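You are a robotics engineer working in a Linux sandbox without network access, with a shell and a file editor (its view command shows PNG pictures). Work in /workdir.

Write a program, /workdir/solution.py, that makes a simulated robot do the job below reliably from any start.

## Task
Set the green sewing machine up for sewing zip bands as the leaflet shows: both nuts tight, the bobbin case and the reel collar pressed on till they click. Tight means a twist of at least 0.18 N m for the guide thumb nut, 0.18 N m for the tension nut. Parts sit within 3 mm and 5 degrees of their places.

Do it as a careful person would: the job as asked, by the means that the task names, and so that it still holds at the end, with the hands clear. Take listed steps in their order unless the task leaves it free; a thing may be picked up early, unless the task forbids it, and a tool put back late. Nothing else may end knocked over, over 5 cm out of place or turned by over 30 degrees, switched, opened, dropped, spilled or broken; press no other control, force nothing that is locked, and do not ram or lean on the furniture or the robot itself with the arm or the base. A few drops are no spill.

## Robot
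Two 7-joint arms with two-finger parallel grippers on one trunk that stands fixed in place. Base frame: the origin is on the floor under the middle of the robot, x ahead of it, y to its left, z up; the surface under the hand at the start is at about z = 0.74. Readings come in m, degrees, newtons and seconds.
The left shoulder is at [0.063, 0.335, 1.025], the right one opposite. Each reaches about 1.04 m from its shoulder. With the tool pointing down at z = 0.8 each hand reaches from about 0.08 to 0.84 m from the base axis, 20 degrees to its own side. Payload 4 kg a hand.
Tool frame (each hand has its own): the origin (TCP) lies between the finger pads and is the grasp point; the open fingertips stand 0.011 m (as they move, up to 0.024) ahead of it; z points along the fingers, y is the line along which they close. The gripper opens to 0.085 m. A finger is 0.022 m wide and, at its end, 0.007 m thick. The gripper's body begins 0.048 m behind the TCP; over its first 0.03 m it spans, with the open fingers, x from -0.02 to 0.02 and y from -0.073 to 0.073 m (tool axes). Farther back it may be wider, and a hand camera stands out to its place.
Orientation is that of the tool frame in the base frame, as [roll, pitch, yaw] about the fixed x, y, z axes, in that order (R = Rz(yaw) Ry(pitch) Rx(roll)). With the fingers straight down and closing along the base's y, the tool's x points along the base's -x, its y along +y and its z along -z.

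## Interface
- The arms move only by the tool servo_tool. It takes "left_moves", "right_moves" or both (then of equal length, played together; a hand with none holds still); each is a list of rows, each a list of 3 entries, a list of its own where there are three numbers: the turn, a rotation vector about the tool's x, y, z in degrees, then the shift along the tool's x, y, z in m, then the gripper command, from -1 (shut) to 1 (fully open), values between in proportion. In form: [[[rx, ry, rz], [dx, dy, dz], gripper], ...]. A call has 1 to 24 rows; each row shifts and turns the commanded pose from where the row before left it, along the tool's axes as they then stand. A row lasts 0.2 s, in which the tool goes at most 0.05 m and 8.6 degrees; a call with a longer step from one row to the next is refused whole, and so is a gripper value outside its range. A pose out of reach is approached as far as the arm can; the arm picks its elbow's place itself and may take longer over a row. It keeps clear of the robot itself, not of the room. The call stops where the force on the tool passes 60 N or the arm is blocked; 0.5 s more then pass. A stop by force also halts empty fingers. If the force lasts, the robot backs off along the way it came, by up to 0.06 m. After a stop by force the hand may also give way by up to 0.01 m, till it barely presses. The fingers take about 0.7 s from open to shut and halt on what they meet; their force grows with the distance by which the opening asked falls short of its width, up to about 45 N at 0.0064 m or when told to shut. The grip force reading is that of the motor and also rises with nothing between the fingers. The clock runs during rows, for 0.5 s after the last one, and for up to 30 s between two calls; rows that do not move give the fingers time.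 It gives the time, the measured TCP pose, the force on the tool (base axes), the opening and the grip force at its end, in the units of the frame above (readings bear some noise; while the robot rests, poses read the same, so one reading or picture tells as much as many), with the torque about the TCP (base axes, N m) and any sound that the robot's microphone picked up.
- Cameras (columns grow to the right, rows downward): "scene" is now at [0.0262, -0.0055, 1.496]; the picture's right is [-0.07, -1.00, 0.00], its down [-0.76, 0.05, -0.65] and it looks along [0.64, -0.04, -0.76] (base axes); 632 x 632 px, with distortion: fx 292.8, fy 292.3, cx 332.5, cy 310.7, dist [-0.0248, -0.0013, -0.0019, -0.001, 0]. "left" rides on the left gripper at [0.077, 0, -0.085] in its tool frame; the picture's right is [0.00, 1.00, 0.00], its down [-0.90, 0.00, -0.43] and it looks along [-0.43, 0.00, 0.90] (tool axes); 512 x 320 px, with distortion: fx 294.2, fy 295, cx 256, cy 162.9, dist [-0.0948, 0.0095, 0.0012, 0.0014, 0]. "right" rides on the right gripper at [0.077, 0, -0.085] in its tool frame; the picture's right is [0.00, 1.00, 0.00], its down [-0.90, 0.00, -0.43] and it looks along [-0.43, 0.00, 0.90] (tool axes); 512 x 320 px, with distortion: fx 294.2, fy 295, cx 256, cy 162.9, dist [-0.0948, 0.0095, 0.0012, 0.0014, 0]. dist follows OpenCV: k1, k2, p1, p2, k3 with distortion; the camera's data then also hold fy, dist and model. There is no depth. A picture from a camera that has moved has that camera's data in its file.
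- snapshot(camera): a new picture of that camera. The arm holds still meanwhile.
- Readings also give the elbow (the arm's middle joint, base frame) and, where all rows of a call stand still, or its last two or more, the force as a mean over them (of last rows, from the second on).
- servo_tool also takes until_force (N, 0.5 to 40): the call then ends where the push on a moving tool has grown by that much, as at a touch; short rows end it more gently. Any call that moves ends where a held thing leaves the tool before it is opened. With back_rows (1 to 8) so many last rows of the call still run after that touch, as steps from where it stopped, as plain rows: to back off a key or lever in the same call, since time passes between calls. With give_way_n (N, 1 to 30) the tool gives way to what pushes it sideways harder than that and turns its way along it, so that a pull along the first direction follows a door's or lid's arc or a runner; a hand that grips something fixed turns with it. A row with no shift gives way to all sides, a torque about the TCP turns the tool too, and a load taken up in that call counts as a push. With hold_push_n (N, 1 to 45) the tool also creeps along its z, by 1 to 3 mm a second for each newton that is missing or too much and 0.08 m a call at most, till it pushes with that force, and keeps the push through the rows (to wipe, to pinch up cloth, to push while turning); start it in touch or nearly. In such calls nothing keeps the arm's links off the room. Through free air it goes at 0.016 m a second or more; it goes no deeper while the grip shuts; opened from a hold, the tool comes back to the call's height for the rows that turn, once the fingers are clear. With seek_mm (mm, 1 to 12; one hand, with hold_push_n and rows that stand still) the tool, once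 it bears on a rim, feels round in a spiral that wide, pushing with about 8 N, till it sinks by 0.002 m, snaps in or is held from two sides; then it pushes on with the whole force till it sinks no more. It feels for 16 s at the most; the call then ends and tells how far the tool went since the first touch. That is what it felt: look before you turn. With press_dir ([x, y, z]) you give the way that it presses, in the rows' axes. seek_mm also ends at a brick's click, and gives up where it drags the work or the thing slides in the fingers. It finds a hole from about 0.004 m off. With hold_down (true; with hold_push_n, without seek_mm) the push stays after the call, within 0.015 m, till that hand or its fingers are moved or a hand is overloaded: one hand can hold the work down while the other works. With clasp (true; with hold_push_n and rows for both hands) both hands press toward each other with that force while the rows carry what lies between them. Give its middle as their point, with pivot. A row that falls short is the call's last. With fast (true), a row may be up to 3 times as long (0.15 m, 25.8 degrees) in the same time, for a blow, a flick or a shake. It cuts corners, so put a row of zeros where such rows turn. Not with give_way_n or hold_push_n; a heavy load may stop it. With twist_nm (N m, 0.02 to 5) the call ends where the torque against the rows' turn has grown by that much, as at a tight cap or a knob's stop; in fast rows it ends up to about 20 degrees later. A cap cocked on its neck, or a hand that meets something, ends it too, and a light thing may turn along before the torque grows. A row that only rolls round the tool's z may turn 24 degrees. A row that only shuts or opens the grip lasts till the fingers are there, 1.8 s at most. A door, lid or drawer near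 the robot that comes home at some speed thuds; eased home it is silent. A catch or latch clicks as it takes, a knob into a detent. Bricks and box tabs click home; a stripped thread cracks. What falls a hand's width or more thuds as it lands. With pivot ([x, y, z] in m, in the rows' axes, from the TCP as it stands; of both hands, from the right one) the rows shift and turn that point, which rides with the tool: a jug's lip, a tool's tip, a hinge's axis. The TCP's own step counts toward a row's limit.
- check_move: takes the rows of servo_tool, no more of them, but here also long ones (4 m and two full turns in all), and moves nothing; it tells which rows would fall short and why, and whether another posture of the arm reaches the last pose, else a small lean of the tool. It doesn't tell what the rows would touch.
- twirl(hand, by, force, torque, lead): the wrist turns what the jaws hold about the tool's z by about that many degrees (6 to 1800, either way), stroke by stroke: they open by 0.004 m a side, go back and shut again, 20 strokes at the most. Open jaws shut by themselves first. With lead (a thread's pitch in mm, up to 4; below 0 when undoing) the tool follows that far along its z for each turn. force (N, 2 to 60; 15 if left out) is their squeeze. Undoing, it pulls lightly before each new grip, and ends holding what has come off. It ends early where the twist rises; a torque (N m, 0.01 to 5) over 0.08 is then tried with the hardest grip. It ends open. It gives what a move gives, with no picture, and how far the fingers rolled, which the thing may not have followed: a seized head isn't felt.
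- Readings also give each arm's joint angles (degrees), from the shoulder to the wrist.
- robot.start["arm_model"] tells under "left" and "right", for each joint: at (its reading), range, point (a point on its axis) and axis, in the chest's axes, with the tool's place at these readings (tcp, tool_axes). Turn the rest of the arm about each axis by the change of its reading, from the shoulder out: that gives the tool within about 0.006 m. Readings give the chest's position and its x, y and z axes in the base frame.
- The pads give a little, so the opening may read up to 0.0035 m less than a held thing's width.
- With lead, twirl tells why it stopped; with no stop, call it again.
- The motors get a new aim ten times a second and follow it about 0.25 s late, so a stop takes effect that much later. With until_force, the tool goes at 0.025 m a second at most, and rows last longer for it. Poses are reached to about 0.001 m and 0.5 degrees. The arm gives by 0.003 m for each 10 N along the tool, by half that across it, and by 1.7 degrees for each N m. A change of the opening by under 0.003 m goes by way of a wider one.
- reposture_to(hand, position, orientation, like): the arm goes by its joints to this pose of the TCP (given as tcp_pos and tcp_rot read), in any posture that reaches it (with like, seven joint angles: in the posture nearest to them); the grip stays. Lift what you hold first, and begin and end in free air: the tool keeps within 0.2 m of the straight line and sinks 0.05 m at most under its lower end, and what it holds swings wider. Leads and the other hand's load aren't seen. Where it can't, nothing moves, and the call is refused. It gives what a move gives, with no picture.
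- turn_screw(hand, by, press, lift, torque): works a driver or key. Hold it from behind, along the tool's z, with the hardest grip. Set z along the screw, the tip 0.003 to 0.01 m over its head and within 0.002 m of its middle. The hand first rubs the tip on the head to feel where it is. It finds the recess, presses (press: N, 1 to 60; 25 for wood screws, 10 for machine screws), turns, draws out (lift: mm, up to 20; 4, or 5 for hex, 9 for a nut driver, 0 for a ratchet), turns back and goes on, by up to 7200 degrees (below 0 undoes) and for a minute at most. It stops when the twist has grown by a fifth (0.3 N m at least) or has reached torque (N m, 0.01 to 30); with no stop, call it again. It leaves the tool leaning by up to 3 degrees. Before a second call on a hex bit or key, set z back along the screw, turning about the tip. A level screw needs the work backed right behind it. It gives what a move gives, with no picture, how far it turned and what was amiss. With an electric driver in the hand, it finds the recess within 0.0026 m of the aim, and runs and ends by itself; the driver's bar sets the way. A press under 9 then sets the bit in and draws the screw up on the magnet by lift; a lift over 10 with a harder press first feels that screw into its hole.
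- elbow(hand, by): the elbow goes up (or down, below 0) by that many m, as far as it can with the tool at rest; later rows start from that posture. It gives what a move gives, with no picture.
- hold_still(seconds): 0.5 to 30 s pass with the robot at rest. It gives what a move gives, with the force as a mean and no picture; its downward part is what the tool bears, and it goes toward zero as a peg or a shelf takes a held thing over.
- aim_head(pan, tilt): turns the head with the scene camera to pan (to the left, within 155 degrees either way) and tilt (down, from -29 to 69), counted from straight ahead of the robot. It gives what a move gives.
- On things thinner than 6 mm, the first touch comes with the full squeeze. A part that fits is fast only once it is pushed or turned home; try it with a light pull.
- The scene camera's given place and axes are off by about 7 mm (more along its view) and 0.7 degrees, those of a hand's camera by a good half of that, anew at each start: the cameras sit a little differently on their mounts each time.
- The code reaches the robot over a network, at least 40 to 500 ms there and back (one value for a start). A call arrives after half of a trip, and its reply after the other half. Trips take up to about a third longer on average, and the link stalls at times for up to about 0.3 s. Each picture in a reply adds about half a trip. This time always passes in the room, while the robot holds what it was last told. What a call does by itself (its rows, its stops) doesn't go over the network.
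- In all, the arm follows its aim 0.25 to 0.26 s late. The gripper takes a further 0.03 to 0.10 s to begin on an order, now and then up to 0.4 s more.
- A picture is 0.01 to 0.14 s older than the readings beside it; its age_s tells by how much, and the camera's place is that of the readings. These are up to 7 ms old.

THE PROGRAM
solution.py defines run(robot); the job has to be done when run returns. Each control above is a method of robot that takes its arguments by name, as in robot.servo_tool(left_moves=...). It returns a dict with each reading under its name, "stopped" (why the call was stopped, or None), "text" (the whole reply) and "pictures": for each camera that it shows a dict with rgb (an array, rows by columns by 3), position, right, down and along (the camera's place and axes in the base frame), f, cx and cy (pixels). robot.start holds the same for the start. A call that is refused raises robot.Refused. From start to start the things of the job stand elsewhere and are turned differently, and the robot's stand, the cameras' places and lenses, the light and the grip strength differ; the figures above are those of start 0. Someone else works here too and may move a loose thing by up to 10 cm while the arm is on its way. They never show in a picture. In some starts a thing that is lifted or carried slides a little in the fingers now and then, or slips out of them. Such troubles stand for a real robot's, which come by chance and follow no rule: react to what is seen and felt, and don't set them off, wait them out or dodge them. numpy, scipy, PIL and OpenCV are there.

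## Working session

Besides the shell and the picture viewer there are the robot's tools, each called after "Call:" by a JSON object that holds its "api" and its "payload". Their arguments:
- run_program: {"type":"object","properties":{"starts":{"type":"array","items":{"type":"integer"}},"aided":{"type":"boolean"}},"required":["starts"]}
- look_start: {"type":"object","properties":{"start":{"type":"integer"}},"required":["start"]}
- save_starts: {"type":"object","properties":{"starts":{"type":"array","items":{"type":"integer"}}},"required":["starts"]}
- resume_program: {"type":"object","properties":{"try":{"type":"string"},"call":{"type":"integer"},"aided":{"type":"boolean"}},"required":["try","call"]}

Start 0 reads:
clock: 0.0
left_tcp_pos: [0.3578, 0.1158, 1.1818]
left_tcp_rot: [180.0, 0.0, 180.0]
left_force: [-0.1, -0.4, -0.9]
left_ft_torque: [0.0, 0.04, 0.01]
left_opening: 0.0851
left_gripper_force: 0.0
left_joint angles: [32.6, 7.8, -3.5, 73.1, 0.5, 99.1, 143.9]
left_elbow: [0.1098, 0.3043, 1.4441]
right_tcp_pos: [0.4044, -0.219, 1.1056]
right_tcp_rot: [179.9, 0.1, 180.0]
right_force: [0.2, 0.6, -1.0]
right_ft_torque: [-0.01, -0.01, -0.02]
right_opening: 0.0853
right_gripper_force: 0.0
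right_joint angles: [-36.6, 18.8, -74.1, 87.0, 18.1, 87.7, 142.6]
right_elbow: [0.1574, -0.4154, 1.423]
chest position: [-0.0001, -0.0001, 1.0249]
chest axes: [[1.0, 0.0004, 0.0], [-0.0004, 1.0, 0.0], [0.0, 0.0, 1.0]]
head pan, tilt: [-3.8, 49.8]
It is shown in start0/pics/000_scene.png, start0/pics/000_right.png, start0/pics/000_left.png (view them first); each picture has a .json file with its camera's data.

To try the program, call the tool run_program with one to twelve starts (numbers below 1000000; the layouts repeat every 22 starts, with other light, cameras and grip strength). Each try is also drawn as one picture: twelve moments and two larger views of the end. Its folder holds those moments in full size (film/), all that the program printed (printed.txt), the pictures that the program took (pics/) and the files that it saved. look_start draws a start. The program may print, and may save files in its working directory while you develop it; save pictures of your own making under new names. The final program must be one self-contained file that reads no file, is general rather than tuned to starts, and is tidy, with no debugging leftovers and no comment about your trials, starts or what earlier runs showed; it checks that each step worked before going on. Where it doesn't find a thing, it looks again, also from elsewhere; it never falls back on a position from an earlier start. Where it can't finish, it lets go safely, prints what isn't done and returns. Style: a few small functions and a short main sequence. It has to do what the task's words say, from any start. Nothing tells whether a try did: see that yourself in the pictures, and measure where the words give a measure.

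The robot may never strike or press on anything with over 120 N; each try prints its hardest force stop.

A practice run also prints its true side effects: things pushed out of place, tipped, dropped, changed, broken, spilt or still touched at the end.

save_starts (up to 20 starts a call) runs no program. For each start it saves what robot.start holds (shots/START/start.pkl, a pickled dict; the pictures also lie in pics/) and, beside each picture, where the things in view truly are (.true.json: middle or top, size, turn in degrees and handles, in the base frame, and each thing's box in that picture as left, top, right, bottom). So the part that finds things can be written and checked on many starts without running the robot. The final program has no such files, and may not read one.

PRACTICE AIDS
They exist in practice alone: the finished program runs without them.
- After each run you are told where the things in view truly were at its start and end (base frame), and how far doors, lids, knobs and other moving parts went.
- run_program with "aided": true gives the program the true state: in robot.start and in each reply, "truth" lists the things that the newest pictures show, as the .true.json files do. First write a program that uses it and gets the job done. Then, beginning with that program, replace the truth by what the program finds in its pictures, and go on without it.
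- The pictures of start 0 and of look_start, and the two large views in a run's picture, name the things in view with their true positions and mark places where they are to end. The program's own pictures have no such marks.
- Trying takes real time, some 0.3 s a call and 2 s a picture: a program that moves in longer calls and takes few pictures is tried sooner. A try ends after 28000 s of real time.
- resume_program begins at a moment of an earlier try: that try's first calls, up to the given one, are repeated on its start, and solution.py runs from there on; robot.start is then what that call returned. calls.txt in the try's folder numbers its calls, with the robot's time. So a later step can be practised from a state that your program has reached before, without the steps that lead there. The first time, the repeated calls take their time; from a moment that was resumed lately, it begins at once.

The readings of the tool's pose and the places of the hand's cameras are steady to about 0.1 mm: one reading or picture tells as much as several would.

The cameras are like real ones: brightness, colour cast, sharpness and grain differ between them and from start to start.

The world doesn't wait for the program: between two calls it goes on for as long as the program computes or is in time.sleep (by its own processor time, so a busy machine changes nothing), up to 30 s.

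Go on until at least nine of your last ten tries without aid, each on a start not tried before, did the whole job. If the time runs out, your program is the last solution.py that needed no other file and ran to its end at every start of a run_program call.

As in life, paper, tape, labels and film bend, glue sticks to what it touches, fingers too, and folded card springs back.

```bash
cd /workdir; ls -laR . | head -50; cat start0/pics/*.json
```

```text
.:
total 16
drwxr-xr-x  4 agent agent 4096 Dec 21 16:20 .
drwxr-xr-x 22 root  root  4096 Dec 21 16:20 ..
drwxr-xr-x  2 agent agent 4096 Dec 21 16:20 pics
drwxr-xr-x  3 agent agent 4096 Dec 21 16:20 start0

./pics:
total 8
drwxr-xr-x 2 agent agent 4096 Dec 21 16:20 .
drwxr-xr-x 4 agent agent 4096 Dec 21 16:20 ..

./start0:
total 12
drwxr-xr-x 3 agent agent 4096 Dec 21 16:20 .
drwxr-xr-x 4 agent agent 4096 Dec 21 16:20 ..
drwxr-xr-x 2 agent agent 4096 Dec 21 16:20 pics

./start0/pics:
total 908
drwxr-xr-x 2 agent agent   4096 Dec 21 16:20 .
drwxr-xr-x 3 agent agent   4096 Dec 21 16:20 ..
-rw-r--r-- 1 agent agent    272 Jan  1  1970 000_left.json
-rw-r--r-- 1 agent agent 216618 Jan  1  1970 000_left.png
-rw-r--r-- 1 agent agent    270 Jan  1  1970 000_right.json
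-rw-r--r-- 1 agent agent 204144 Jan  1  1970 000_right.png
-rw-r--r-- 1 agent agent    279 Jan  1  1970 000_scene.json
-rw-r--r-- 1 agent agent 484324 Jan  1  1970 000_scene.png
{"position": [0.2813, 0.1148, 1.2661], "right": [0.0005, 1.0, -0.0011], "down": [0.903, 0.0001, 0.4296], "along": [0.4296, -0.0012, -0.903], "f": 294.2, "cx": 256.0, "cy": 162.9, "fy": 295.0, "dist": [-0.0948, 0.0095, 0.0012, 0.0014, 0], "model": "radial", "age_s": 0.044}{"position": [0.3269, -0.2185, 1.1896], "right": [0.001, 1.0, 0.0], "down": [0.9024, -0.001, 0.4309], "along": [0.4309, -0.0004, -0.9024], "f": 294.2, "cx": 256.0, "cy": 162.9, "fy": 295.0, "dist": [-0.0948, 0.0095, 0.0012, 0.0014, 0], "model": "radial", "age_s": 0.048}{"position": [0.0262, -0.0055, 1.496], "right": [-0.0664, -0.9978, 0.0], "down": [-0.7624, 0.0508, -0.6451], "along": [0.6436, -0.0429, -0.7641], "f": 292.8, "cx": 332.5, "cy": 310.7, "fy": 292.3, "dist": [-0.0248, -0.0013, -0.0019, -0.001, 0], "model": "radial", "age_s": 0.042}
```

View /workdir/start0/pics/000_scene.png

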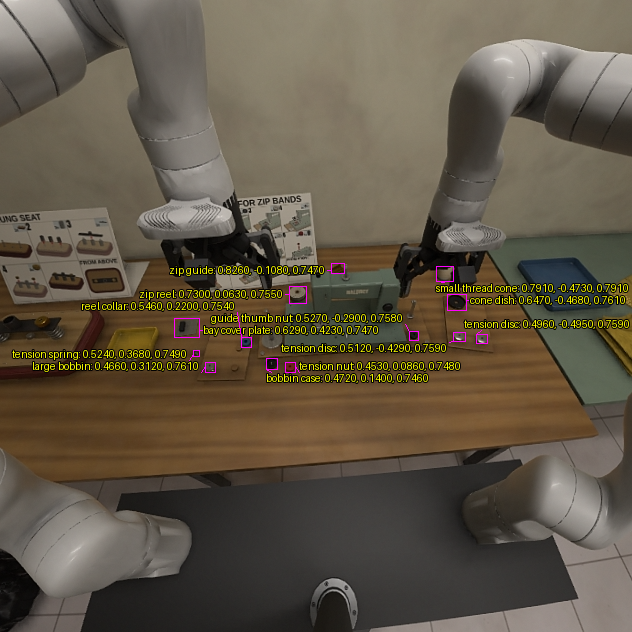

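View /workdir/start0/pics/000_left.png

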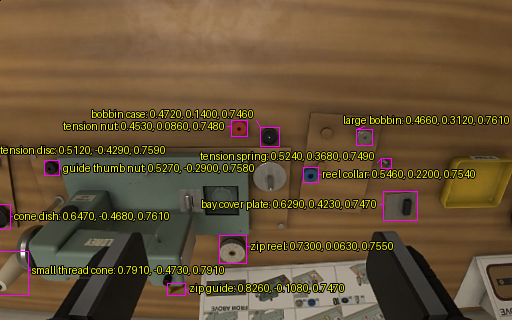

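View /workdir/start0/pics/000_right.png

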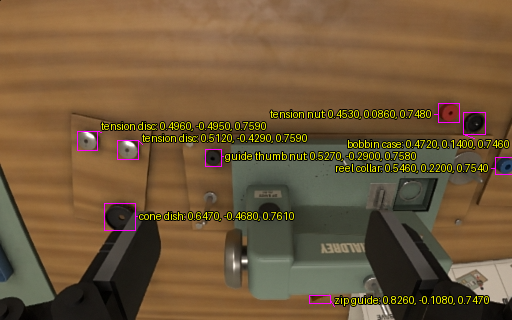

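Call:
{"api": "save_starts", "payload": {"starts": [0,1,2,3,4,5,6,7,8,9,10,11,12,13,14,15,16,17,18,19]}}

```text
shots/0: start.pkl, pics/000_scene.true.json, pics/000_right.true.json, pics/000_left.true.json
shots/1: start.pkl, pics/000_scene.true.json, pics/000_right.true.json, pics/000_left.true.json
shots/2: start.pkl, pics/000_scene.true.json, pics/000_right.true.json, pics/000_left.true.json
shots/3: start.pkl, pics/000_scene.true.json, pics/000_right.true.json, pics/000_left.true.json
shots/4: start.pkl, pics/000_scene.true.json, pics/000_right.true.json, pics/000_left.true.json
shots/5: start.pkl, pics/000_scene.true.json, pics/000_right.true.json, pics/000_left.true.json
shots/6: start.pkl, pics/000_scene.true.json, pics/000_right.true.json, pics/000_left.true.json
shots/7: start.pkl, pics/000_scene.true.json, pics/000_right.true.json, pics/000_left.true.json
shots/8: start.pkl, pics/000_scene.true.json, pics/000_right.true.json, pics/000_left.true.json
shots/9: start.pkl, pics/000_scene.true.json, pics/000_right.true.json, pics/000_left.true.json
shots/10: start.pkl, pics/000_scene.true.json, pics/000_right.true.json, pics/000_left.true.json
shots/11: start.pkl, pics/000_scene.true.json, pics/000_right.true.json, pics/000_left.true.json
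shots/12: start.pkl, pics/000_scene.true.json, pics/000_right.true.json, pics/000_left.true.json
shots/13: start.pkl, pics/000_scene.true.json, pics/000_right.true.json, pics/000_left.true.json
shots/14: start.pkl, pics/000_scene.true.json, pics/000_right.true.json, pics/000_left.true.json
shots/15: start.pkl, pics/000_scene.true.json, pics/000_right.true.json, pics/000_left.true.json
shots/16: start.pkl, pics/000_scene.true.json, pics/000_right.true.json, pics/000_left.true.json
shots/17: start.pkl, pics/000_scene.true.json, pics/000_right.true.json, pics/000_left.true.json
shots/18: start.pkl, pics/000_scene.true.json, pics/000_right.true.json, pics/000_left.true.json
shots/19: start.pkl, pics/000_scene.true.json, pics/000_right.true.json, pics/000_left.true.json
```

```bash
cd /workdir; nproc; free -g; python3 -c "import cv2,scipy,numpy,sys;print(cv2.__version__,scipy.__version__,numpy.__version__,sys.version)"; pip list 2>/dev/null; which gcc g++ cc
```

```text
2
               total        used        free      shared  buff/cache   available
Mem:               3           0           3           0           0           3
Swap:              0           0           0
4.12.0 1.16.1 2.3.5 3.13.15 (main, Aug  5 2026, 12:25:43) [GCC 15.3.0]which: no gcc in (/usr/local/sbin:/usr/local/bin:/usr/sbin:/usr/bin:/sbin:/bin)
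which: no g++ in (/usr/local/sbin:/usr/local/bin:/usr/sbin:/usr/bin:/sbin:/bin)
which: no cc in (/usr/local/sbin:/usr/local/bin:/usr/sbin:/usr/bin:/sbin:/bin)
```

```bash
cd /workdir; ls shots/0 shots/0/pics; cat shots/0/pics/000_scene.true.json; echo; python3 -c "
import pickle
d=pickle.load(open('shots/0/start.pkl','rb'))
for k,v in d.items():
    if k=='pictures':
        for c,p in v.items(): print(c,{a:(b if a!='rgb' else b.shape) for a,b in p.items()})
    else: print(k,repr(v))
"; python3 -m pip list 2>/dev/null; ls /usr/local/lib/python3.13/site-packages
```

```text
shots/0:
pics
start.pkl

shots/0/pics:
000_left.json
000_left.png
000_left.true.json
000_right.json
000_right.png
000_right.true.json
000_scene.json
000_scene.png
000_scene.true.json
{"time_s": 0.0, "things": [{"name": "large bobbin", "centre": [0.466, 0.312, 0.761], "size": [0.026, 0.026, 0.011], "yaw": -93.0, "tilt": 0, "foot_top_z": [0.756, 0.767], "box": [205, 362, 215, 372]}, {"name": "bay cover plate", "centre": [0.629, 0.423, 0.747], "size": [0.066, 0.066, 0.015], "yaw": -84.0, "tilt": 0, "foot_top_z": [0.74, 0.755], "box": [174, 318, 199, 337]}, {"name": "zip guide", "centre": [0.826, -0.108, 0.747], "size": [0.104, 0.044, 0.014], "yaw": -148.0, "tilt": 0, "foot_top_z": [0.74, 0.754], "box": [331, 263, 344, 273]}, {"name": "tension disc", "centre": [0.512, -0.429, 0.759], "size": [0.032, 0.032, 0.007], "yaw": -104.0, "tilt": 0, "foot_top_z": [0.756, 0.763], "box": [453, 332, 465, 341]}, {"name": "tension disc", "centre": [0.496, -0.495, 0.759], "size": [0.032, 0.032, 0.007], "yaw": -104.0, "tilt": 0, "foot_top_z": [0.756, 0.763], "box": [476, 334, 487, 343]}, {"name": "tension spring", "centre": [0.524, 0.368, 0.749], "size": [0.014, 0.014, 0.018], "yaw": 91.0, "tilt": 0, "foot_top_z": [0.74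, 0.758], "box": [193, 350, 199, 356]}, {"name": "cone dish", "centre": [0.647, -0.468, 0.761], "size": [0.058, 0.058, 0.011], "yaw": -104.0, "tilt": 0, "foot_top_z": [0.756, 0.767], "box": [447, 294, 466, 310]}, {"name": "small thread cone", "centre": [0.791, -0.473, 0.791], "size": [0.052, 0.052, 0.102], "yaw": 84.0, "tilt": 0, "foot_top_z": [0.74, 0.842], "box": [436, 266, 453, 281]}, {"name": "zip reel", "centre": [0.73, 0.063, 0.755], "size": [0.056, 0.056, 0.03], "yaw": -177.0, "tilt": 0, "foot_top_z": [0.74, 0.77], "box": [289, 286, 306, 303]}, {"name": "bobbin case", "centre": [0.472, 0.14, 0.746], "size": [0.034, 0.034, 0.013], "yaw": -14.0, "tilt": 0, "foot_top_z": [0.74, 0.753], "box": [266, 358, 277, 369]}, {"name": "guide thumb nut", "centre": [0.527, -0.29, 0.758], "size": [0.026, 0.026, 0.016], "yaw": 103.0, "tilt": 0, "foot_top_z": [0.75, 0.766], "box": [409, 331, 418, 340]}, {"name": "tension nut", "centre": [0.453, 0.086, 0.748], "size": [0.028, 0.028, 0.016], "yaw": 75.0, "tilt": 0, "foot_top_z": [0.74, 0.756], "box": [285, 362, 295, 372]}, {"name": "reel collar", "centre": [0.546, 0.22, 0.754], "size": [0.028, 0.028, 0.013], "yaw": -20.0, "tilt": 0, "foot_top_z": [0.748, 0.761], "box": [241, 337, 251, 347]}]}
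stopped None
text 'clock: 0.0\nleft_tcp_pos: [0.3578, 0.1158, 1.1818]\nleft_tcp_rot: [180.0, 0.0, 180.0]\nleft_force: [-0.1, -0.4, -0.9]\nleft_ft_torque: [0.0, 0.04, 0.01]\nleft_opening: 0.0851\nleft_gripper_force: 0.0\nleft_joint angles: [32.6, 7.8, -3.5, 73.1, 0.5, 99.1, 143.9]\nleft_elbow: [0.1098, 0.3043, 1.4441]\nright_tcp_pos: [0.4044, -0.219, 1.1056]\nright_tcp_rot: [179.9, 0.1, 180.0]\nright_force: [0.2, 0.6, -1.0]\nright_ft_torque: [-0.01, -0.01, -0.02]\nright_opening: 0.0853\nright_gripper_force: 0.0\nright_joint angles: [-36.6, 18.8, -74.1, 87.0, 18.1, 87.7, 142.6]\nright_elbow: [0.1574, -0.4154, 1.423]\nchest position: [-0.0001, -0.0001, 1.0249]\nchest axes: [[1.0, 0.0004, 0.0], [-0.0004, 1.0, 0.0], [0.0, 0.0, 1.0]]\nhead pan, tilt: [-3.8, 49.8]'
clock 0.0
left_tcp_pos [0.3578, 0.1158, 1.1818]
left_tcp_rot [180.0, 0.0, 180.0]
left_force [-0.1, -0.4, -0.9]
left_ft_torque [0.0, 0.04, 0.01]
left_opening 0.0851
left_gripper_force 0.0
left_joint angles [32.6, 7.8, -3.5, 73.1, 0.5, 99.1, 143.9]
left_elbow [0.1098, 0.3043, 1.4441]
right_tcp_pos [0.4044, -0.219, 1.1056]
right_tcp_rot [179.9, 0.1, 180.0]
right_force [0.2, 0.6, -1.0]
right_ft_torque [-0.01, -0.01, -0.02]
right_opening 0.0853
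right_gripper_force 0.0
right_joint angles [-36.6, 18.8, -74.1, 87.0, 18.1, 87.7, 142.6]
right_elbow [0.1574, -0.4154, 1.423]
chest position [-0.0001, -0.0001, 1.0249]
chest axes [[1.0, 0.0004, 0.0], [-0.0004, 1.0, 0.0], [0.0, 0.0, 1.0]]
head pan, tilt [-3.8, 49.8]
scene {'position': array([ 0.0262, -0.0055,  1.496 ]), 'right': array([-0.0664, -0.9978,  0.    ]), 'down': array([-0.7624,  0.0508, -0.6451]), 'along': array([ 0.6436, -0.0429, -0.7641]), 'f': 292.8, 'cx': 332.5, 'cy': 310.7, 'fy': 292.3, 'dist': array([-0.0248, -0.0013, -0.0019, -0.001 ,  0.    ]), 'model': 'radial', 'age_s': 0.042, 'rgb': (632, 632, 3)}
right {'position': array([ 0.3269, -0.2185,  1.1896]), 'right': array([0.001, 1.   , 0.   ]), 'down': array([ 0.9024, -0.001 ,  0.4309]), 'along': array([ 4.309e-01, -4.000e-04, -9.024e-01]), 'f': 294.2, 'cx': 256.0, 'cy': 162.9, 'fy': 295.0, 'dist': array([-0.0948,  0.0095,  0.0012,  0.0014,  0.    ]), 'model': 'radial', 'age_s': 0.048, 'rgb': (320, 512, 3)}
left {'position': array([0.2813, 0.1148, 1.2661]), 'right': array([ 5.0e-04,  1.0e+00, -1.1e-03]), 'down': array([9.030e-01, 1.000e-04, 4.296e-01]), 'along': array([ 0.4296, -0.0012, -0.903 ]), 'f': 294.2, 'cx': 256.0, 'cy': 162.9, 'fy': 295.0, 'dist': array([-0.0948,  0.0095,  0.0012,  0.0014,  0.    ]), 'model': 'radial', 'age_s': 0.044, 'rgb': (320, 512, 3)}
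```

Call:
{"api": "save_starts", "payload": {"starts": [20,21]}}

```text
shots/20: start.pkl, pics/000_scene.true.json, pics/000_right.true.json, pics/000_left.true.json
shots/21: start.pkl, pics/000_scene.true.json, pics/000_right.true.json, pics/000_left.true.json
```

```bash
cd /workdir; python3 - <<'E'
import json,cv2,numpy as np
for s in range(22):
    seen={}
    for c in ('scene','left','right'):
        for t in json.load(open(f'shots/{s}/pics/000_{c}.true.json'))['things']:
            seen[(t['name'],tuple(t['centre']))]=t
    print('--',s)
    for k,t in sorted(seen.items()):
        print('  ',t['name'],t['centre'],t['size'],t['yaw'],t['tilt'],t['foot_top_z'][0], {a:b for a,b in t.items() if a not in('name','centre','size','yaw','tilt','foot_top_z','box')} or '')
E
```

```text
-- 0
   bay cover plate [0.629, 0.423, 0.747] [0.066, 0.066, 0.015] -84.0 0 0.74 
   bobbin case [0.472, 0.14, 0.746] [0.034, 0.034, 0.013] -14.0 0 0.74 
   cone dish [0.647, -0.468, 0.761] [0.058, 0.058, 0.011] -104.0 0 0.756 
   guide thumb nut [0.527, -0.29, 0.758] [0.026, 0.026, 0.016] 103.0 0 0.75 
   large bobbin [0.466, 0.312, 0.761] [0.026, 0.026, 0.011] -93.0 0 0.756 
   reel collar [0.546, 0.22, 0.754] [0.028, 0.028, 0.013] -20.0 0 0.748 
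   small thread cone [0.791, -0.473, 0.791] [0.052, 0.052, 0.102] 84.0 0 0.74 
   tension disc [0.496, -0.495, 0.759] [0.032, 0.032, 0.007] -104.0 0 0.756 
   tension disc [0.512, -0.429, 0.759] [0.032, 0.032, 0.007] -104.0 0 0.756 
   tension nut [0.453, 0.086, 0.748] [0.028, 0.028, 0.016] 75.0 0 0.74 
   tension spring [0.524, 0.368, 0.749] [0.014, 0.014, 0.018] 91.0 0 0.74 
   zip guide [0.826, -0.108, 0.747] [0.104, 0.044, 0.014] -148.0 0 0.74 
   zip reel [0.73, 0.063, 0.755] [0.056, 0.056, 0.03] -177.0 0 0.74 
-- 1
   bay cover plate [0.757, 0.467, 0.747] [0.066, 0.066, 0.015] -114.0 0 0.74 
   bobbin case [0.587, 0.253, 0.751] [0.034, 0.034, 0.013] -134.0 18 0.738 
   cone dish [0.717, -0.362, 0.761] [0.058, 0.058, 0.011] -90.0 0 0.756 
   guide thumb nut [0.439, -0.405, 0.748] [0.026, 0.026, 0.016] 69.0 0 0.74 
   large bobbin [0.577, 0.365, 0.761] [0.026, 0.026, 0.011] -90.0 0 0.756 
   reel collar [0.655, 0.189, 0.756] [0.028, 0.028, 0.013] -152.0 0 0.75 
   small thread cone [0.882, -0.198, 0.791] [0.052, 0.052, 0.102] -41.0 0 0.74 
   tension disc [0.577, -0.425, 0.759] [0.032, 0.032, 0.007] -90.0 0 0.756 
   tension disc [0.577, -0.357, 0.759] [0.032, 0.032, 0.007] -90.0 0 0.756 
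   tension nut [0.743, 0.202, 0.751] [0.028, 0.028, 0.016] -103.0 33 0.734 
   tension spring [0.586, 0.312, 0.757] [0.014, 0.014, 0.018] -109.0 0 0.748 
   zip guide [0.832, -0.423, 0.747] [0.104, 0.044, 0.014] -130.0 0 0.74 
   zip reel [0.488, 0.067, 0.755] [0.056, 0.056, 0.03] -179.0 0 0.74 
-- 2
   bay cover plate [0.468, 0.425, 0.747] [0.066, 0.066, 0.015] 3.0 0 0.74 
   bobbin case [0.516, 0.027, 0.746] [0.034, 0.034, 0.013] 30.0 0 0.74 
   cone dish [0.626, -0.353, 0.761] [0.058, 0.058, 0.011] -98.0 0 0.756 
   large bobbin [0.577, 0.415, 0.761] [0.026, 0.026, 0.011] -90.0 0 0.756 
   small thread cone [0.488, -0.177, 0.791] [0.052, 0.052, 0.102] -130.0 0 0.74 
   tension disc [0.479, -0.397, 0.759] [0.032, 0.032, 0.007] -98.0 0 0.756 
   tension disc [0.488, -0.329, 0.759] [0.032, 0.032, 0.007] -98.0 0 0.756 
   tension nut [0.498, 0.327, 0.748] [0.028, 0.028, 0.016] 108.0 0 0.74 
   tension spring [0.59, 0.482, 0.749] [0.014, 0.014, 0.018] 46.0 0 0.74 
   zip guide [0.622, -0.21, 0.757] [0.104, 0.044, 0.014] -151.0 1 0.749 
   zip reel [0.71, 0.524, 0.755] [0.056, 0.056, 0.03] -20.0 0 0.74 
-- 3
   bay cover plate [0.699, 0.261, 0.755] [0.066, 0.066, 0.015] -79.0 0 0.748 
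   bobbin case [0.439, 0.195, 0.746] [0.034, 0.034, 0.013] 31.0 0 0.74 
   cone dish [0.662, -0.4, 0.761] [0.058, 0.058, 0.011] -87.0 0 0.756 
   guide thumb nut [0.875, -0.233, 0.748] [0.026, 0.026, 0.016] -59.0 0 0.74 
   large bobbin [0.537, 0.36, 0.761] [0.026, 0.026, 0.011] -93.0 0 0.756 
   parts block [0.605, 0.324, 0.748] [0.135, 0.21, 0.016] -93.0 0 0.74 
   reel collar [0.599, 0.122, 0.756] [0.028, 0.028, 0.013] 143.0 0 0.75 
   small thread cone [0.804, -0.207, 0.791] [0.052, 0.052, 0.102] 36.0 0 0.74 
   tension disc [0.522, -0.404, 0.759] [0.032, 0.032, 0.007] -87.0 0 0.756 
   tension disc [0.526, -0.471, 0.759] [0.032, 0.032, 0.007] -87.0 0 0.756 
   tension nut [0.439, 0.066, 0.748] [0.028, 0.028, 0.016] -73.0 0 0.74 
   tension spring [0.512, 0.191, 0.749] [0.014, 0.014, 0.018] 83.0 0 0.74 
   zip guide [0.711, -0.566, 0.747] [0.104, 0.044, 0.014] 161.0 0 0.74 
   zip reel [0.747, 0.097, 0.755] [0.056, 0.056, 0.03] -16.0 0 0.74 
-- 4
   bay cover plate [0.474, 0.27, 0.747] [0.066, 0.066, 0.015] -41.0 0 0.74 
   bobbin case [0.709, 0.43, 0.746] [0.034, 0.034, 0.013] -88.0 0 0.74 
   cone dish [0.717, -0.362, 0.761] [0.058, 0.058, 0.011] -90.0 0 0.756 
   guide thumb nut [0.469, -0.072, 0.748] [0.026, 0.026, 0.016] 146.0 0 0.74 
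   large bobbin [0.577, 0.365, 0.761] [0.026, 0.026, 0.011] -90.0 0 0.756 
   parts block [0.647, 0.332, 0.748] [0.135, 0.21, 0.016] -90.0 0 0.74 
   reel collar [0.788, 0.243, 0.746] [0.028, 0.028, 0.013] -29.0 0 0.74 
   small thread cone [0.905, -0.316, 0.791] [0.052, 0.052, 0.102] -55.0 0 0.74 
   tension disc [0.577, -0.425, 0.759] [0.032, 0.032, 0.007] -90.0 0 0.756 
   tension disc [0.577, -0.357, 0.759] [0.032, 0.032, 0.007] -90.0 0 0.756 
   tension nut [0.748, 0.339, 0.756] [0.028, 0.028, 0.016] 92.0 0 0.748 
   tension spring [0.675, 0.21, 0.759] [0.014, 0.014, 0.018] 167.0 0 0.75 
   zip guide [0.411, -0.321, 0.747] [0.104, 0.044, 0.014] 132.0 0 0.74 
   zip reel [0.78, 0.075, 0.755] [0.056, 0.056, 0.03] 18.0 0 0.74 
-- 5
   bay cover plate [0.653, 0.249, 0.757] [0.066, 0.066, 0.015] -161.0 0 0.75 
   bobbin case [0.757, 0.372, 0.746] [0.034, 0.034, 0.013] 113.0 0 0.74 
   cone dish [0.667, -0.342, 0.761] [0.058, 0.058, 0.011] -79.0 0 0.756 
   guide thumb nut [0.624, -0.219, 0.758] [0.026, 0.026, 0.016] -129.0 0 0.75 
   large bobbin [0.502, 0.457, 0.761] [0.026, 0.026, 0.011] -91.0 0 0.756 
   reel collar [0.763, 0.477, 0.746] [0.028, 0.028, 0.013] -87.0 0 0.74 
   small thread cone [0.827, -0.117, 0.791] [0.052, 0.052, 0.102] 23.0 0 0.74 
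   tension disc [0.528, -0.363, 0.759] [0.032, 0.032, 0.007] -79.0 0 0.756 
   tension disc [0.541, -0.43, 0.759] [0.032, 0.032, 0.007] -79.0 0 0.756 
   tension nut [0.485, 0.315, 0.748] [0.028, 0.028, 0.016] 17.0 0 0.74 
   tension spring [0.459, 0.119, 0.749] [0.014, 0.014, 0.018] -102.0 0 0.74 
   zip guide [0.699, -0.442, 0.754] [0.104, 0.044, 0.014] -149.0 14 0.738 
   zip reel [0.829, 0.016, 0.755] [0.056, 0.056, 0.03] 50.0 0 0.74 
-- 6
   bay cover plate [0.7, 0.409, 0.754] [0.066, 0.066, 0.015] 51.0 9 0.74 
   bobbin case [0.602, 0.196, 0.756] [0.034, 0.034, 0.013] 9.0 0 0.75 
   cone dish [0.666, -0.352, 0.761] [0.058, 0.058, 0.011] -88.0 0 0.756 
   guide thumb nut [0.859, -0.125, 0.748] [0.026, 0.026, 0.016] -144.0 0 0.74 
   large bobbin [0.568, 0.387, 0.761] [0.026, 0.026, 0.011] -99.0 0 0.756 
   parts block [0.597, -0.385, 0.748] [0.135, 0.21, 0.016] -88.0 0 0.74 
   reel collar [0.387, 0.11, 0.746] [0.028, 0.028, 0.013] -14.0 0 0.74 
   small thread cone [0.594, -0.534, 0.791] [0.052, 0.052, 0.102] 77.0 0 0.74 
   tension disc [0.526, -0.352, 0.759] [0.032, 0.032, 0.007] -88.0 0 0.756 
   tension disc [0.528, -0.42, 0.759] [0.032, 0.032, 0.007] -88.0 0 0.756 
   tension nut [0.662, 0.178, 0.758] [0.028, 0.028, 0.016] -28.0 0 0.75 
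   tension spring [0.702, 0.09, 0.749] [0.014, 0.014, 0.018] 41.0 0 0.74 
   zip guide [0.464, -0.537, 0.747] [0.104, 0.044, 0.014] -144.0 0 0.74 
-- 7
   bay cover plate [0.73, 0.303, 0.755] [0.066, 0.066, 0.015] -30.0 0 0.748 
   bobbin case [0.739, 0.073, 0.746] [0.034, 0.034, 0.013] -162.0 0 0.74 
   cone dish [0.64, -0.433, 0.761] [0.058, 0.058, 0.011] -93.0 0 0.756 
   guide thumb nut [0.796, -0.475, 0.748] [0.026, 0.026, 0.016] -170.0 0 0.74 
   large bobbin [0.554, 0.317, 0.761] [0.026, 0.026, 0.011] -94.0 0 0.756 
   parts block [0.622, 0.279, 0.748] [0.135, 0.21, 0.016] -94.0 0 0.74 
   reel collar [0.624, 0.12, 0.756] [0.028, 0.028, 0.013] 87.0 0 0.75 
   small thread cone [0.785, -0.316, 0.791] [0.052, 0.052, 0.102] -132.0 0 0.74 
   tension disc [0.497, -0.488, 0.759] [0.032, 0.032, 0.007] -93.0 0 0.756 
   tension disc [0.501, -0.421, 0.759] [0.032, 0.032, 0.007] -93.0 0 0.756 
   tension nut [0.402, 0.243, 0.748] [0.028, 0.028, 0.016] 133.0 0 0.74 
   tension spring [0.485, 0.38, 0.749] [0.014, 0.014, 0.018] -79.0 0 0.74 
   zip guide [0.512, -0.314, 0.757] [0.104, 0.044, 0.014] 93.0 0 0.75 
   zip reel [0.773, -0.061, 0.755] [0.056, 0.056, 0.03] 144.0 0 0.74 
-- 8
   bay cover plate [0.699, 0.32, 0.753] [0.066, 0.066, 0.015] 37.0 7 0.74 
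   bobbin case [0.428, -0.01, 0.746] [0.034, 0.034, 0.013] -124.0 0 0.74 
   cone dish [0.588, -0.44, 0.761] [0.058, 0.058, 0.011] -101.0 0 0.756 
   guide thumb nut [0.547, -0.299, 0.758] [0.026, 0.026, 0.016] 158.0 0 0.75 
   large bobbin [0.507, 0.299, 0.761] [0.026, 0.026, 0.011] -90.0 0 0.756 
   parts block [0.577, 0.266, 0.748] [0.135, 0.21, 0.016] -90.0 0 0.74 
   reel collar [0.427, 0.352, 0.746] [0.028, 0.028, 0.013] 66.0 0 0.74 
   small thread cone [0.771, -0.066, 0.791] [0.052, 0.052, 0.102] 50.0 0 0.74 
   tension disc [0.438, -0.474, 0.759] [0.032, 0.032, 0.007] -101.0 0 0.756 
   tension disc [0.452, -0.407, 0.759] [0.032, 0.032, 0.007] -101.0 0 0.756 
   tension nut [0.643, 0.402, 0.748] [0.028, 0.028, 0.016] -21.0 0 0.74 
   tension spring [0.474, 0.378, 0.749] [0.014, 0.014, 0.018] 8.0 0 0.74 
   zip guide [0.726, -0.325, 0.747] [0.104, 0.044, 0.014] -99.0 0 0.74 
-- 9
   bay cover plate [0.73, 0.347, 0.747] [0.066, 0.066, 0.015] 92.0 0 0.74 
   bobbin case [0.505, 0.305, 0.746] [0.034, 0.034, 0.013] 148.0 0 0.74 
   cone dish [0.667, -0.312, 0.761] [0.058, 0.058, 0.011] -90.0 0 0.756 
   guide thumb nut [0.405, -0.306, 0.748] [0.026, 0.026, 0.016] -18.0 0 0.74 
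   large bobbin [0.491, 0.424, 0.761] [0.026, 0.026, 0.011] -83.0 0 0.756 
   reel collar [0.593, 0.424, 0.754] [0.028, 0.028, 0.013] 172.0 0 0.748 
   small thread cone [0.536, -0.493, 0.791] [0.052, 0.052, 0.102] 33.0 0 0.74 
   tension disc [0.527, -0.375, 0.759] [0.032, 0.032, 0.007] -90.0 0 0.756 
   tension disc [0.527, -0.307, 0.759] [0.032, 0.032, 0.007] -90.0 0 0.756 
   tension nut [0.729, 0.183, 0.748] [0.028, 0.028, 0.016] -103.0 0 0.74 
   tension spring [0.453, 0.233, 0.749] [0.014, 0.014, 0.018] -108.0 0 0.74 
   zip reel [0.763, 0.079, 0.755] [0.056, 0.056, 0.03] -10.0 0 0.74 
-- 10
   bay cover plate [0.728, 0.282, 0.755] [0.066, 0.066, 0.015] 4.0 0 0.748 
   bobbin case [0.435, 0.182, 0.746] [0.034, 0.034, 0.013] -145.0 0 0.74 
   cone dish [0.712, -0.465, 0.761] [0.058, 0.058, 0.011] -100.0 0 0.756 
   guide thumb nut [0.6, -0.383, 0.748] [0.026, 0.026, 0.016] 159.0 180 0.74 
   large bobbin [0.556, 0.308, 0.761] [0.026, 0.026, 0.011] -93.0 0 0.756 
   reel collar [0.445, -0.077, 0.746] [0.028, 0.028, 0.013] -80.0 0 0.74 
   small thread cone [0.417, -0.361, 0.791] [0.052, 0.052, 0.102] 49.0 0 0.74 
   tension disc [0.563, -0.504, 0.759] [0.032, 0.032, 0.007] -100.0 0 0.756 
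   tension disc [0.574, -0.437, 0.759] [0.032, 0.032, 0.007] -100.0 0 0.756 
   tension nut [0.336, 0.26, 0.748] [0.028, 0.028, 0.016] -7.0 0 0.74 
   tension spring [0.577, 0.361, 0.749] [0.014, 0.014, 0.018] 89.0 0 0.74 
   zip reel [0.784, -0.024, 0.755] [0.056, 0.056, 0.03] 177.0 0 0.74 
-- 11
   bay cover plate [0.459, 0.198, 0.747] [0.066, 0.066, 0.015] -22.0 0 0.74 
   bobbin case [0.662, 0.47, 0.746] [0.034, 0.034, 0.013] 90.0 0 0.74 
   cone dish [0.678, -0.339, 0.761] [0.058, 0.058, 0.011] -70.0 0 0.756 
   guide thumb nut [0.821, -0.249, 0.748] [0.026, 0.026, 0.016] 48.0 0 0.74 
   large bobbin [0.577, 0.415, 0.761] [0.026, 0.026, 0.011] -90.0 0 0.756 
   reel collar [0.535, 0.223, 0.753] [0.028, 0.028, 0.013] 20.0 36 0.738 
   small thread cone [0.482, -0.042, 0.791] [0.052, 0.052, 0.102] -124.0 0 0.74 
   tension disc [0.545, -0.383, 0.759] [0.032, 0.032, 0.007] -70.0 0 0.756 
   tension disc [0.568, -0.446, 0.759] [0.032, 0.032, 0.007] -70.0 0 0.756 
   tension nut [0.733, 0.292, 0.751] [0.028, 0.028, 0.016] 16.0 25 0.736 
   tension spring [0.532, 0.102, 0.749] [0.014, 0.014, 0.018] 27.0 0 0.74 
   zip guide [0.79, -0.158, 0.747] [0.104, 0.044, 0.014] 89.0 0 0.74 
-- 12
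   bay cover plate [0.733, 0.462, 0.752] [0.066, 0.066, 0.015] 64.0 6 0.74 
   bobbin case [0.602, 0.269, 0.756] [0.034, 0.034, 0.013] 124.0 0 0.75 
   cone dish [0.666, -0.304, 0.761] [0.058, 0.058, 0.011] -88.0 0 0.756 
   large bobbin [0.527, 0.415, 0.761] [0.026, 0.026, 0.011] -90.0 0 0.756 
   reel collar [0.543, 0.506, 0.746] [0.028, 0.028, 0.013] -125.0 0 0.74 
   small thread cone [0.557, -0.486, 0.791] [0.052, 0.052, 0.102] 125.0 0 0.74 
   tension disc [0.525, -0.303, 0.759] [0.032, 0.032, 0.007] -88.0 0 0.756 
   tension disc [0.527, -0.371, 0.759] [0.032, 0.032, 0.007] -88.0 0 0.756 
   tension nut [0.353, 0.346, 0.748] [0.028, 0.028, 0.016] -171.0 0 0.74 
   tension spring [0.454, 0.246, 0.749] [0.014, 0.014, 0.018] 146.0 0 0.74 
   zip reel [0.738, 0.269, 0.755] [0.056, 0.056, 0.03] 83.0 0 0.74 
-- 13
   bay cover plate [0.675, 0.284, 0.755] [0.066, 0.066, 0.015] 152.0 0 0.748 
   bobbin case [0.712, 0.378, 0.746] [0.034, 0.034, 0.013] 152.0 0 0.74 
   cone dish [0.692, -0.421, 0.761] [0.058, 0.058, 0.011] -86.0 0 0.756 
   guide thumb nut [0.462, -0.498, 0.748] [0.026, 0.026, 0.016] 64.0 0 0.74 
   large bobbin [0.518, 0.303, 0.761] [0.026, 0.026, 0.011] -88.0 0 0.756 
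   parts block [0.589, 0.273, 0.748] [0.135, 0.21, 0.016] -88.0 0 0.74 
   reel collar [0.775, 0.039, 0.746] [0.028, 0.028, 0.013] -51.0 0 0.74 
   small thread cone [0.785, -0.417, 0.791] [0.052, 0.052, 0.102] 174.0 0 0.74 
   tension disc [0.552, -0.425, 0.759] [0.032, 0.032, 0.007] -86.0 0 0.756 
   tension disc [0.557, -0.493, 0.759] [0.032, 0.032, 0.007] -86.0 0 0.756 
   tension nut [0.535, 0.437, 0.748] [0.028, 0.028, 0.016] 37.0 0 0.74 
   tension spring [0.524, 0.375, 0.749] [0.014, 0.014, 0.018] 160.0 0 0.74 
   zip guide [0.888, -0.204, 0.747] [0.104, 0.044, 0.014] 106.0 0 0.74 
   zip reel [0.382, -0.011, 0.755] [0.056, 0.056, 0.03] 169.0 0 0.74 
-- 14
   bay cover plate [0.718, 0.411, 0.754] [0.066, 0.066, 0.015] -83.0 10 0.74 
   bobbin case [0.632, 0.444, 0.754] [0.034, 0.034, 0.013] -82.0 0 0.748 
   cone dish [0.727, -0.311, 0.761] [0.058, 0.058, 0.011] -107.0 0 0.756 
   guide thumb nut [0.376, -0.253, 0.748] [0.026, 0.026, 0.016] 104.0 0 0.74 
   large bobbin [0.537, 0.463, 0.761] [0.026, 0.026, 0.011] -94.0 0 0.756 
   reel collar [0.413, 0.431, 0.746] [0.028, 0.028, 0.013] 169.0 0 0.74 
   small thread cone [0.805, 0.056, 0.791] [0.052, 0.052, 0.102] 99.0 0 0.74 
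   tension disc [0.574, -0.329, 0.759] [0.032, 0.032, 0.007] -107.0 0 0.756 
   tension disc [0.595, -0.264, 0.759] [0.032, 0.032, 0.007] -107.0 0 0.756 
   tension nut [0.625, 0.273, 0.758] [0.028, 0.028, 0.016] 171.0 0 0.75 
   tension spring [0.756, 0.312, 0.749] [0.014, 0.014, 0.018] -112.0 0 0.74 
   zip reel [0.605, 0.548, 0.755] [0.056, 0.056, 0.03] -91.0 0 0.74 
-- 15
   bay cover plate [0.387, 0.377, 0.747] [0.066, 0.066, 0.015] 137.0 0 0.74 
   bobbin case [0.528, 0.513, 0.746] [0.034, 0.034, 0.013] 178.0 0 0.74 
   cone dish [0.68, -0.29, 0.761] [0.058, 0.058, 0.011] -62.0 0 0.756 
   guide thumb nut [0.388, -0.231, 0.748] [0.026, 0.026, 0.016] 54.0 0 0.74 
   large bobbin [0.536, 0.431, 0.761] [0.026, 0.026, 0.011] -90.0 0 0.756 
   reel collar [0.718, 0.276, 0.746] [0.028, 0.028, 0.013] 152.0 0 0.74 
   small thread cone [0.804, -0.08, 0.791] [0.052, 0.052, 0.102] 77.0 0 0.74 
   tension disc [0.554, -0.352, 0.759] [0.032, 0.032, 0.007] -62.0 0 0.756 
   tension disc [0.586, -0.412, 0.759] [0.032, 0.032, 0.007] -62.0 0 0.756 
   tension nut [0.447, 0.052, 0.748] [0.028, 0.028, 0.016] 134.0 0 0.74 
   tension spring [0.466, 0.325, 0.749] [0.014, 0.014, 0.018] -95.0 0 0.74 
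   zip guide [0.357, -0.148, 0.747] [0.104, 0.044, 0.014] -141.0 0 0.74 
   zip reel [0.329, 0.118, 0.755] [0.056, 0.056, 0.03] -171.0 0 0.74 
-- 16
   bay cover plate [0.677, 0.385, 0.752] [0.066, 0.066, 0.015] -179.0 6 0.74 
   bobbin case [0.534, 0.231, 0.75] [0.034, 0.034, 0.013] -162.0 15 0.738 
   cone dish [0.647, -0.47, 0.761] [0.058, 0.058, 0.011] -99.0 0 0.756 
   guide thumb nut [0.754, -0.303, 0.748] [0.026, 0.026, 0.016] 58.0 0 0.74 
   large bobbin [0.54, 0.349, 0.761] [0.026, 0.026, 0.011] -104.0 0 0.756 
   reel collar [0.654, 0.123, 0.756] [0.028, 0.028, 0.013] 61.0 0 0.75 
   small thread cone [0.745, -0.207, 0.791] [0.052, 0.052, 0.102] 35.0 0 0.74 
   tension disc [0.499, -0.51, 0.759] [0.032, 0.032, 0.007] -99.0 0 0.756 
   tension disc [0.51, -0.443, 0.759] [0.032, 0.032, 0.007] -99.0 0 0.756 
   tension nut [0.426, 0.054, 0.748] [0.028, 0.028, 0.016] 42.0 0 0.74 
   tension spring [0.485, 0.271, 0.757] [0.014, 0.014, 0.018] -54.0 0 0.748 
   zip guide [0.827, -0.457, 0.747] [0.104, 0.044, 0.014] -172.0 0 0.74 
   zip reel [0.828, -0.085, 0.755] [0.056, 0.056, 0.03] -58.0 0 0.74 
-- 17
   bay cover plate [0.717, 0.405, 0.754] [0.066, 0.066, 0.015] -132.0 8 0.74 
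   bobbin case [0.573, 0.462, 0.746] [0.034, 0.034, 0.013] -175.0 0 0.74 
   cone dish [0.526, -0.365, 0.761] [0.058, 0.058, 0.011] -57.0 0 0.756 
   guide thumb nut [0.522, -0.245, 0.758] [0.026, 0.026, 0.016] -124.0 0 0.75 
   large bobbin [0.532, 0.369, 0.761] [0.026, 0.026, 0.011] -88.0 0 0.756 
   reel collar [0.624, 0.363, 0.754] [0.028, 0.028, 0.013] -68.0 0 0.748 
   small thread cone [0.793, -0.241, 0.791] [0.052, 0.052, 0.102] 62.0 0 0.74 
   tension disc [0.405, -0.436, 0.759] [0.032, 0.032, 0.007] -57.0 0 0.756 
   tension disc [0.442, -0.493, 0.759] [0.032, 0.032, 0.007] -57.0 0 0.756 
   tension nut [0.631, 0.184, 0.758] [0.028, 0.028, 0.016] -179.0 0 0.75 
   tension spring [0.674, 0.262, 0.749] [0.014, 0.014, 0.018] -111.0 0 0.74 
   zip guide [0.572, -0.467, 0.753] [0.104, 0.044, 0.014] -171.0 9 0.74 
   zip reel [0.753, 0.046, 0.755] [0.056, 0.056, 0.03] 38.0 0 0.74 
-- 18
   bay cover plate [0.381, 0.277, 0.747] [0.066, 0.066, 0.015] -88.0 0 0.74 
   bobbin case [0.442, 0.085, 0.746] [0.034, 0.034, 0.013] 52.0 0 0.74 
   cone dish [0.608, -0.521, 0.761] [0.058, 0.058, 0.011] -123.0 0 0.756 
   guide thumb nut [0.824, -0.438, 0.748] [0.026, 0.026, 0.016] -14.0 0 0.74 
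   large bobbin [0.515, 0.248, 0.761] [0.026, 0.026, 0.011] -87.0 0 0.756 
   reel collar [0.565, 0.393, 0.746] [0.028, 0.028, 0.013] 104.0 0 0.74 
   small thread cone [0.858, -0.236, 0.791] [0.052, 0.052, 0.102] 32.0 0 0.74 
   tension disc [0.456, -0.499, 0.759] [0.032, 0.032, 0.007] -123.0 0 0.756 
   tension disc [0.493, -0.441, 0.759] [0.032, 0.032, 0.007] -123.0 0 0.756 
   tension nut [0.725, 0.335, 0.748] [0.028, 0.028, 0.016] 45.0 0 0.74 
   tension spring [0.546, 0.11, 0.763] [0.014, 0.014, 0.018] 150.0 0 0.754 
   zip guide [0.577, -0.579, 0.755] [0.104, 0.044, 0.014] -33.0 0 0.748 
   zip reel [0.452, -0.134, 0.755] [0.056, 0.056, 0.03] 91.0 0 0.74 
-- 19
   bay cover plate [0.664, 0.272, 0.757] [0.066, 0.066, 0.015] 104.0 0 0.75 
   bobbin case [0.442, 0.067, 0.746] [0.034, 0.034, 0.013] 27.0 0 0.74 
   cone dish [0.608, -0.356, 0.761] [0.058, 0.058, 0.011] -115.0 0 0.756 
   guide thumb nut [0.645, -0.208, 0.758] [0.026, 0.026, 0.016] 40.0 0 0.75 
   large bobbin [0.472, 0.459, 0.761] [0.026, 0.026, 0.011] -99.0 0 0.756 
   parts block [0.532, -0.353, 0.748] [0.135, 0.21, 0.016] -115.0 0 0.74 
   reel collar [0.356, 0.19, 0.746] [0.028, 0.028, 0.013] -148.0 0 0.74 
   small thread cone [0.803, 0.001, 0.791] [0.052, 0.052, 0.102] -132.0 0 0.74 
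   tension disc [0.455, -0.353, 0.759] [0.032, 0.032, 0.007] -115.0 0 0.756 
   tension disc [0.484, -0.292, 0.759] [0.032, 0.032, 0.007] -115.0 0 0.756 
   tension nut [0.473, 0.225, 0.754] [0.028, 0.028, 0.016] 89.0 90 0.736 
   tension spring [0.476, 0.122, 0.749] [0.014, 0.014, 0.018] -2.0 0 0.74 
   zip guide [0.824, -0.306, 0.747] [0.104, 0.044, 0.014] 95.0 0 0.74 
   zip reel [0.714, 0.424, 0.755] [0.056, 0.056, 0.03] 2.0 0 0.74 
-- 20
   bay cover plate [0.679, 0.351, 0.755] [0.066, 0.066, 0.015] 92.0 0 0.748 
   bobbin case [0.458, 0.485, 0.746] [0.034, 0.034, 0.013] -179.0 0 0.74 
   cone dish [0.62, -0.314, 0.761] [0.058, 0.058, 0.011] -91.0 0 0.756 
   guide thumb nut [0.765, -0.188, 0.748] [0.026, 0.026, 0.016] -20.0 0 0.74 
   large bobbin [0.523, 0.407, 0.761] [0.026, 0.026, 0.011] -91.0 0 0.756 
   parts block [0.549, -0.343, 0.748] [0.135, 0.21, 0.016] -91.0 0 0.74 
   small thread cone [0.721, -0.479, 0.791] [0.052, 0.052, 0.102] -30.0 0 0.74 
   tension disc [0.479, -0.376, 0.759] [0.032, 0.032, 0.007] -91.0 0 0.756 
   tension disc [0.48, -0.308, 0.759] [0.032, 0.032, 0.007] -91.0 0 0.756 
   tension nut [0.633, 0.521, 0.748] [0.028, 0.028, 0.016] 13.0 0 0.74 
   zip guide [0.535, -0.214, 0.757] [0.104, 0.044, 0.014] 113.0 0 0.75 
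   zip reel [0.425, 0.032, 0.755] [0.056, 0.056, 0.03] -142.0 0 0.74 
-- 21
   bay cover plate [0.474, 0.323, 0.753] [0.066, 0.066, 0.015] 116.0 7 0.74 
   bobbin case [0.483, 0.222, 0.753] [0.034, 0.034, 0.013] -36.0 27 0.737 
   cone dish [0.691, -0.298, 0.761] [0.058, 0.058, 0.011] -85.0 0 0.756 
   guide thumb nut [0.698, -0.467, 0.748] [0.026, 0.026, 0.016] 137.0 0 0.74 
   large bobbin [0.532, 0.407, 0.761] [0.026, 0.026, 0.011] -88.0 0 0.756 
   reel collar [0.705, 0.233, 0.746] [0.028, 0.028, 0.013] -49.0 0 0.74 
   tension disc [0.551, -0.306, 0.759] [0.032, 0.032, 0.007] -85.0 0 0.756 
   tension disc [0.558, -0.374, 0.759] [0.032, 0.032, 0.007] -85.0 0 0.756 
   tension nut [0.509, 0.468, 0.748] [0.028, 0.028, 0.016] 68.0 0 0.74 
   tension spring [0.596, 0.145, 0.767] [0.014, 0.014, 0.018] 40.0 0 0.758 
   zip guide [0.433, -0.365, 0.747] [0.104, 0.044, 0.014] -9.0 0 0.74 
```

```bash
cd /workdir; mkdir -p v; python3 - <<'E'
import pickle,cv2,numpy as np
ims=[]
for s in range(22):
    d=pickle.load(open(f'shots/{s}/start.pkl','rb'))
    im=d['pictures']['scene']['rgb'][150:470,:,::-1].copy()
    cv2.putText(im,str(s),(5,20),0,0.7,(0,255,255),2)
    ims.append(im)
    print(s,d['pictures']['scene']['rgb'].shape,d['pictures']['left']['rgb'].shape,d['pictures']['left']['f'],d['pictures']['left']['dist'],d['left_tcp_pos'],d['right_tcp_pos'],d['chest position'],d['head pan, tilt'])
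ims+= [ims[0]*0]*2
for k in range(3):
    cv2.imwrite(f'v/all{k}.png',np.vstack([np.hstack(ims[k*8+i*2:k*8+i*2+2]) for i in range(4)]))
E
```

```text
0 (632, 632, 3) (320, 512, 3) 294.2 [-0.0948  0.0095  0.0012  0.0014  0.    ] [0.3578, 0.1158, 1.1818] [0.4044, -0.219, 1.1056] [-0.0001, -0.0001, 1.0249] [-3.8, 49.8]
1 (632, 632, 3) (320, 512, 3) 294.2 [-0.0948  0.0095  0.0012  0.0014  0.    ] [0.3372, 0.1664, 1.17] [0.3578, -0.1164, 1.1801] [0.0001, -0.0002, 1.0249] [-1.5, 48.0]
2 (632, 632, 3) (320, 512, 3) 294.2 [-0.0948  0.0095  0.0012  0.0014  0.    ] [0.3605, 0.107, 1.1672] [0.4234, -0.1792, 1.1575] [0.0, -0.0001, 1.025] [3.0, 55.5]
3 (632, 632, 3) (320, 512, 3) 294.2 [-0.0948  0.0095  0.0012  0.0014  0.    ] [0.4224, 0.181, 1.1051] [0.3274, -0.1851, 1.1919] [0.0001, -0.0002, 1.0248] [-3.7, 56.7]
4 (632, 632, 3) (320, 512, 3) 294.2 [-0.0948  0.0095  0.0012  0.0014  0.    ] [0.4168, 0.1942, 1.1049] [0.4251, -0.1755, 1.1476] [0.0002, 0.0, 1.0245] [-2.2, 51.2]
5 (632, 632, 3) (320, 512, 3) 294.2 [-0.0948  0.0095  0.0012  0.0014  0.    ] [0.3189, 0.1995, 1.1994] [0.3688, -0.0734, 1.1584] [0.0, -0.0002, 1.0247] [1.5, 46.3]
6 (632, 632, 3) (320, 512, 3) 294.2 [-0.0948  0.0095  0.0012  0.0014  0.    ] [0.4271, 0.1703, 1.1362] [0.4182, -0.1915, 1.1054] [0.0001, 0.0001, 1.025] [-9.3, 59.0]
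7 (632, 632, 3) (320, 512, 3) 294.2 [-0.0948  0.0095  0.0012  0.0014  0.    ] [0.4436, 0.1209, 1.1049] [0.325, -0.1895, 1.1917] [-0.0, -0.0, 1.0248] [-6.3, 52.5]
8 (632, 632, 3) (320, 512, 3) 294.2 [-0.0948  0.0095  0.0012  0.0014  0.    ] [0.4493, 0.0981, 1.1051] [0.3328, -0.1754, 1.2211] [-0.0, 0.0, 1.0248] [-5.6, 52.8]
9 (632, 632, 3) (320, 512, 3) 294.2 [-0.0948  0.0095  0.0012  0.0014  0.    ] [0.362, 0.2841, 1.1669] [0.3698, -0.0704, 1.1562] [-0.0, 0.0001, 1.025] [-3.2, 47.6]
10 (632, 632, 3) (320, 512, 3) 294.2 [-0.0948  0.0095  0.0012  0.0014  0.    ] [0.3642, 0.095, 1.1959] [0.3189, -0.1995, 1.2236] [-0.0002, 0.0001, 1.0249] [-8.3, 60.1]
11 (632, 632, 3) (320, 512, 3) 294.2 [-0.0948  0.0095  0.0012  0.0014  0.    ] [0.3926, 0.2396, 1.1723] [0.43, -0.163, 1.1051] [-0.0, 0.0001, 1.0247] [-0.4, 50.9]
12 (632, 632, 3) (320, 512, 3) 294.2 [-0.0948  0.0095  0.0012  0.0014  0.    ] [0.3326, 0.176, 1.2159] [0.3625, -0.1008, 1.1642] [0.0001, -0.0, 1.0247] [-1.5, 62.9]
13 (632, 632, 3) (320, 512, 3) 294.2 [-0.0948  0.0095  0.0012  0.0014  0.    ] [0.4207, 0.1848, 1.1052] [0.3242, -0.1907, 1.2228] [0.0, 0.0, 1.0247] [-2.3, 48.3]
14 (632, 632, 3) (320, 512, 3) 294.2 [-0.0948  0.0095  0.0012  0.0014  0.    ] [0.3548, 0.2926, 1.169] [0.3744, -0.0373, 1.1051] [-0.0001, -0.0, 1.0249] [6.6, 48.1]
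15 (632, 632, 3) (320, 512, 3) 294.2 [-0.0948  0.0095  0.0012  0.0014  0.    ] [0.3728, 0.2697, 1.1387] [0.454, -0.0696, 1.1052] [-0.0002, 0.0, 1.0249] [5.5, 50.3]
16 (632, 632, 3) (320, 512, 3) 294.2 [-0.0948  0.0095  0.0012  0.0014  0.    ] [0.4459, 0.1125, 1.1315] [0.4148, -0.1991, 1.1054] [-0.0, -0.0, 1.0249] [-5.5, 51.8]
17 (632, 632, 3) (320, 512, 3) 294.2 [-0.0948  0.0095  0.0012  0.0014  0.    ] [0.3368, 0.1673, 1.1738] [0.3597, -0.1102, 1.1721] [0.0, 0.0, 1.0248] [-4.1, 49.8]
18 (632, 632, 3) (320, 512, 3) 294.2 [-0.0948  0.0095  0.0012  0.0014  0.    ] [0.3608, 0.1066, 1.1669] [0.4077, -0.2126, 1.1351] [0.0, 0.0, 1.0249] [-8.2, 53.1]
19 (632, 632, 3) (320, 512, 3) 294.2 [-0.0948  0.0095  0.0012  0.0014  0.    ] [0.351, 0.1357, 1.1661] [0.4245, -0.177, 1.1399] [0.0001, -0.0001, 1.0245] [1.8, 51.5]
20 (632, 632, 3) (320, 512, 3) 294.2 [-0.0948  0.0095  0.0012  0.0014  0.    ] [0.3944, 0.2361, 1.1348] [0.4245, -0.1772, 1.1053] [0.0002, 0.0, 1.0249] [0.6, 55.1]
21 (632, 632, 3) (320, 512, 3) 294.2 [-0.0948  0.0095  0.0012  0.0014  0.    ] [0.393, 0.2391, 1.1825] [0.3662, -0.0852, 1.1865] [-0.0002, -0.0, 1.0248] [2.2, 58.3]
```

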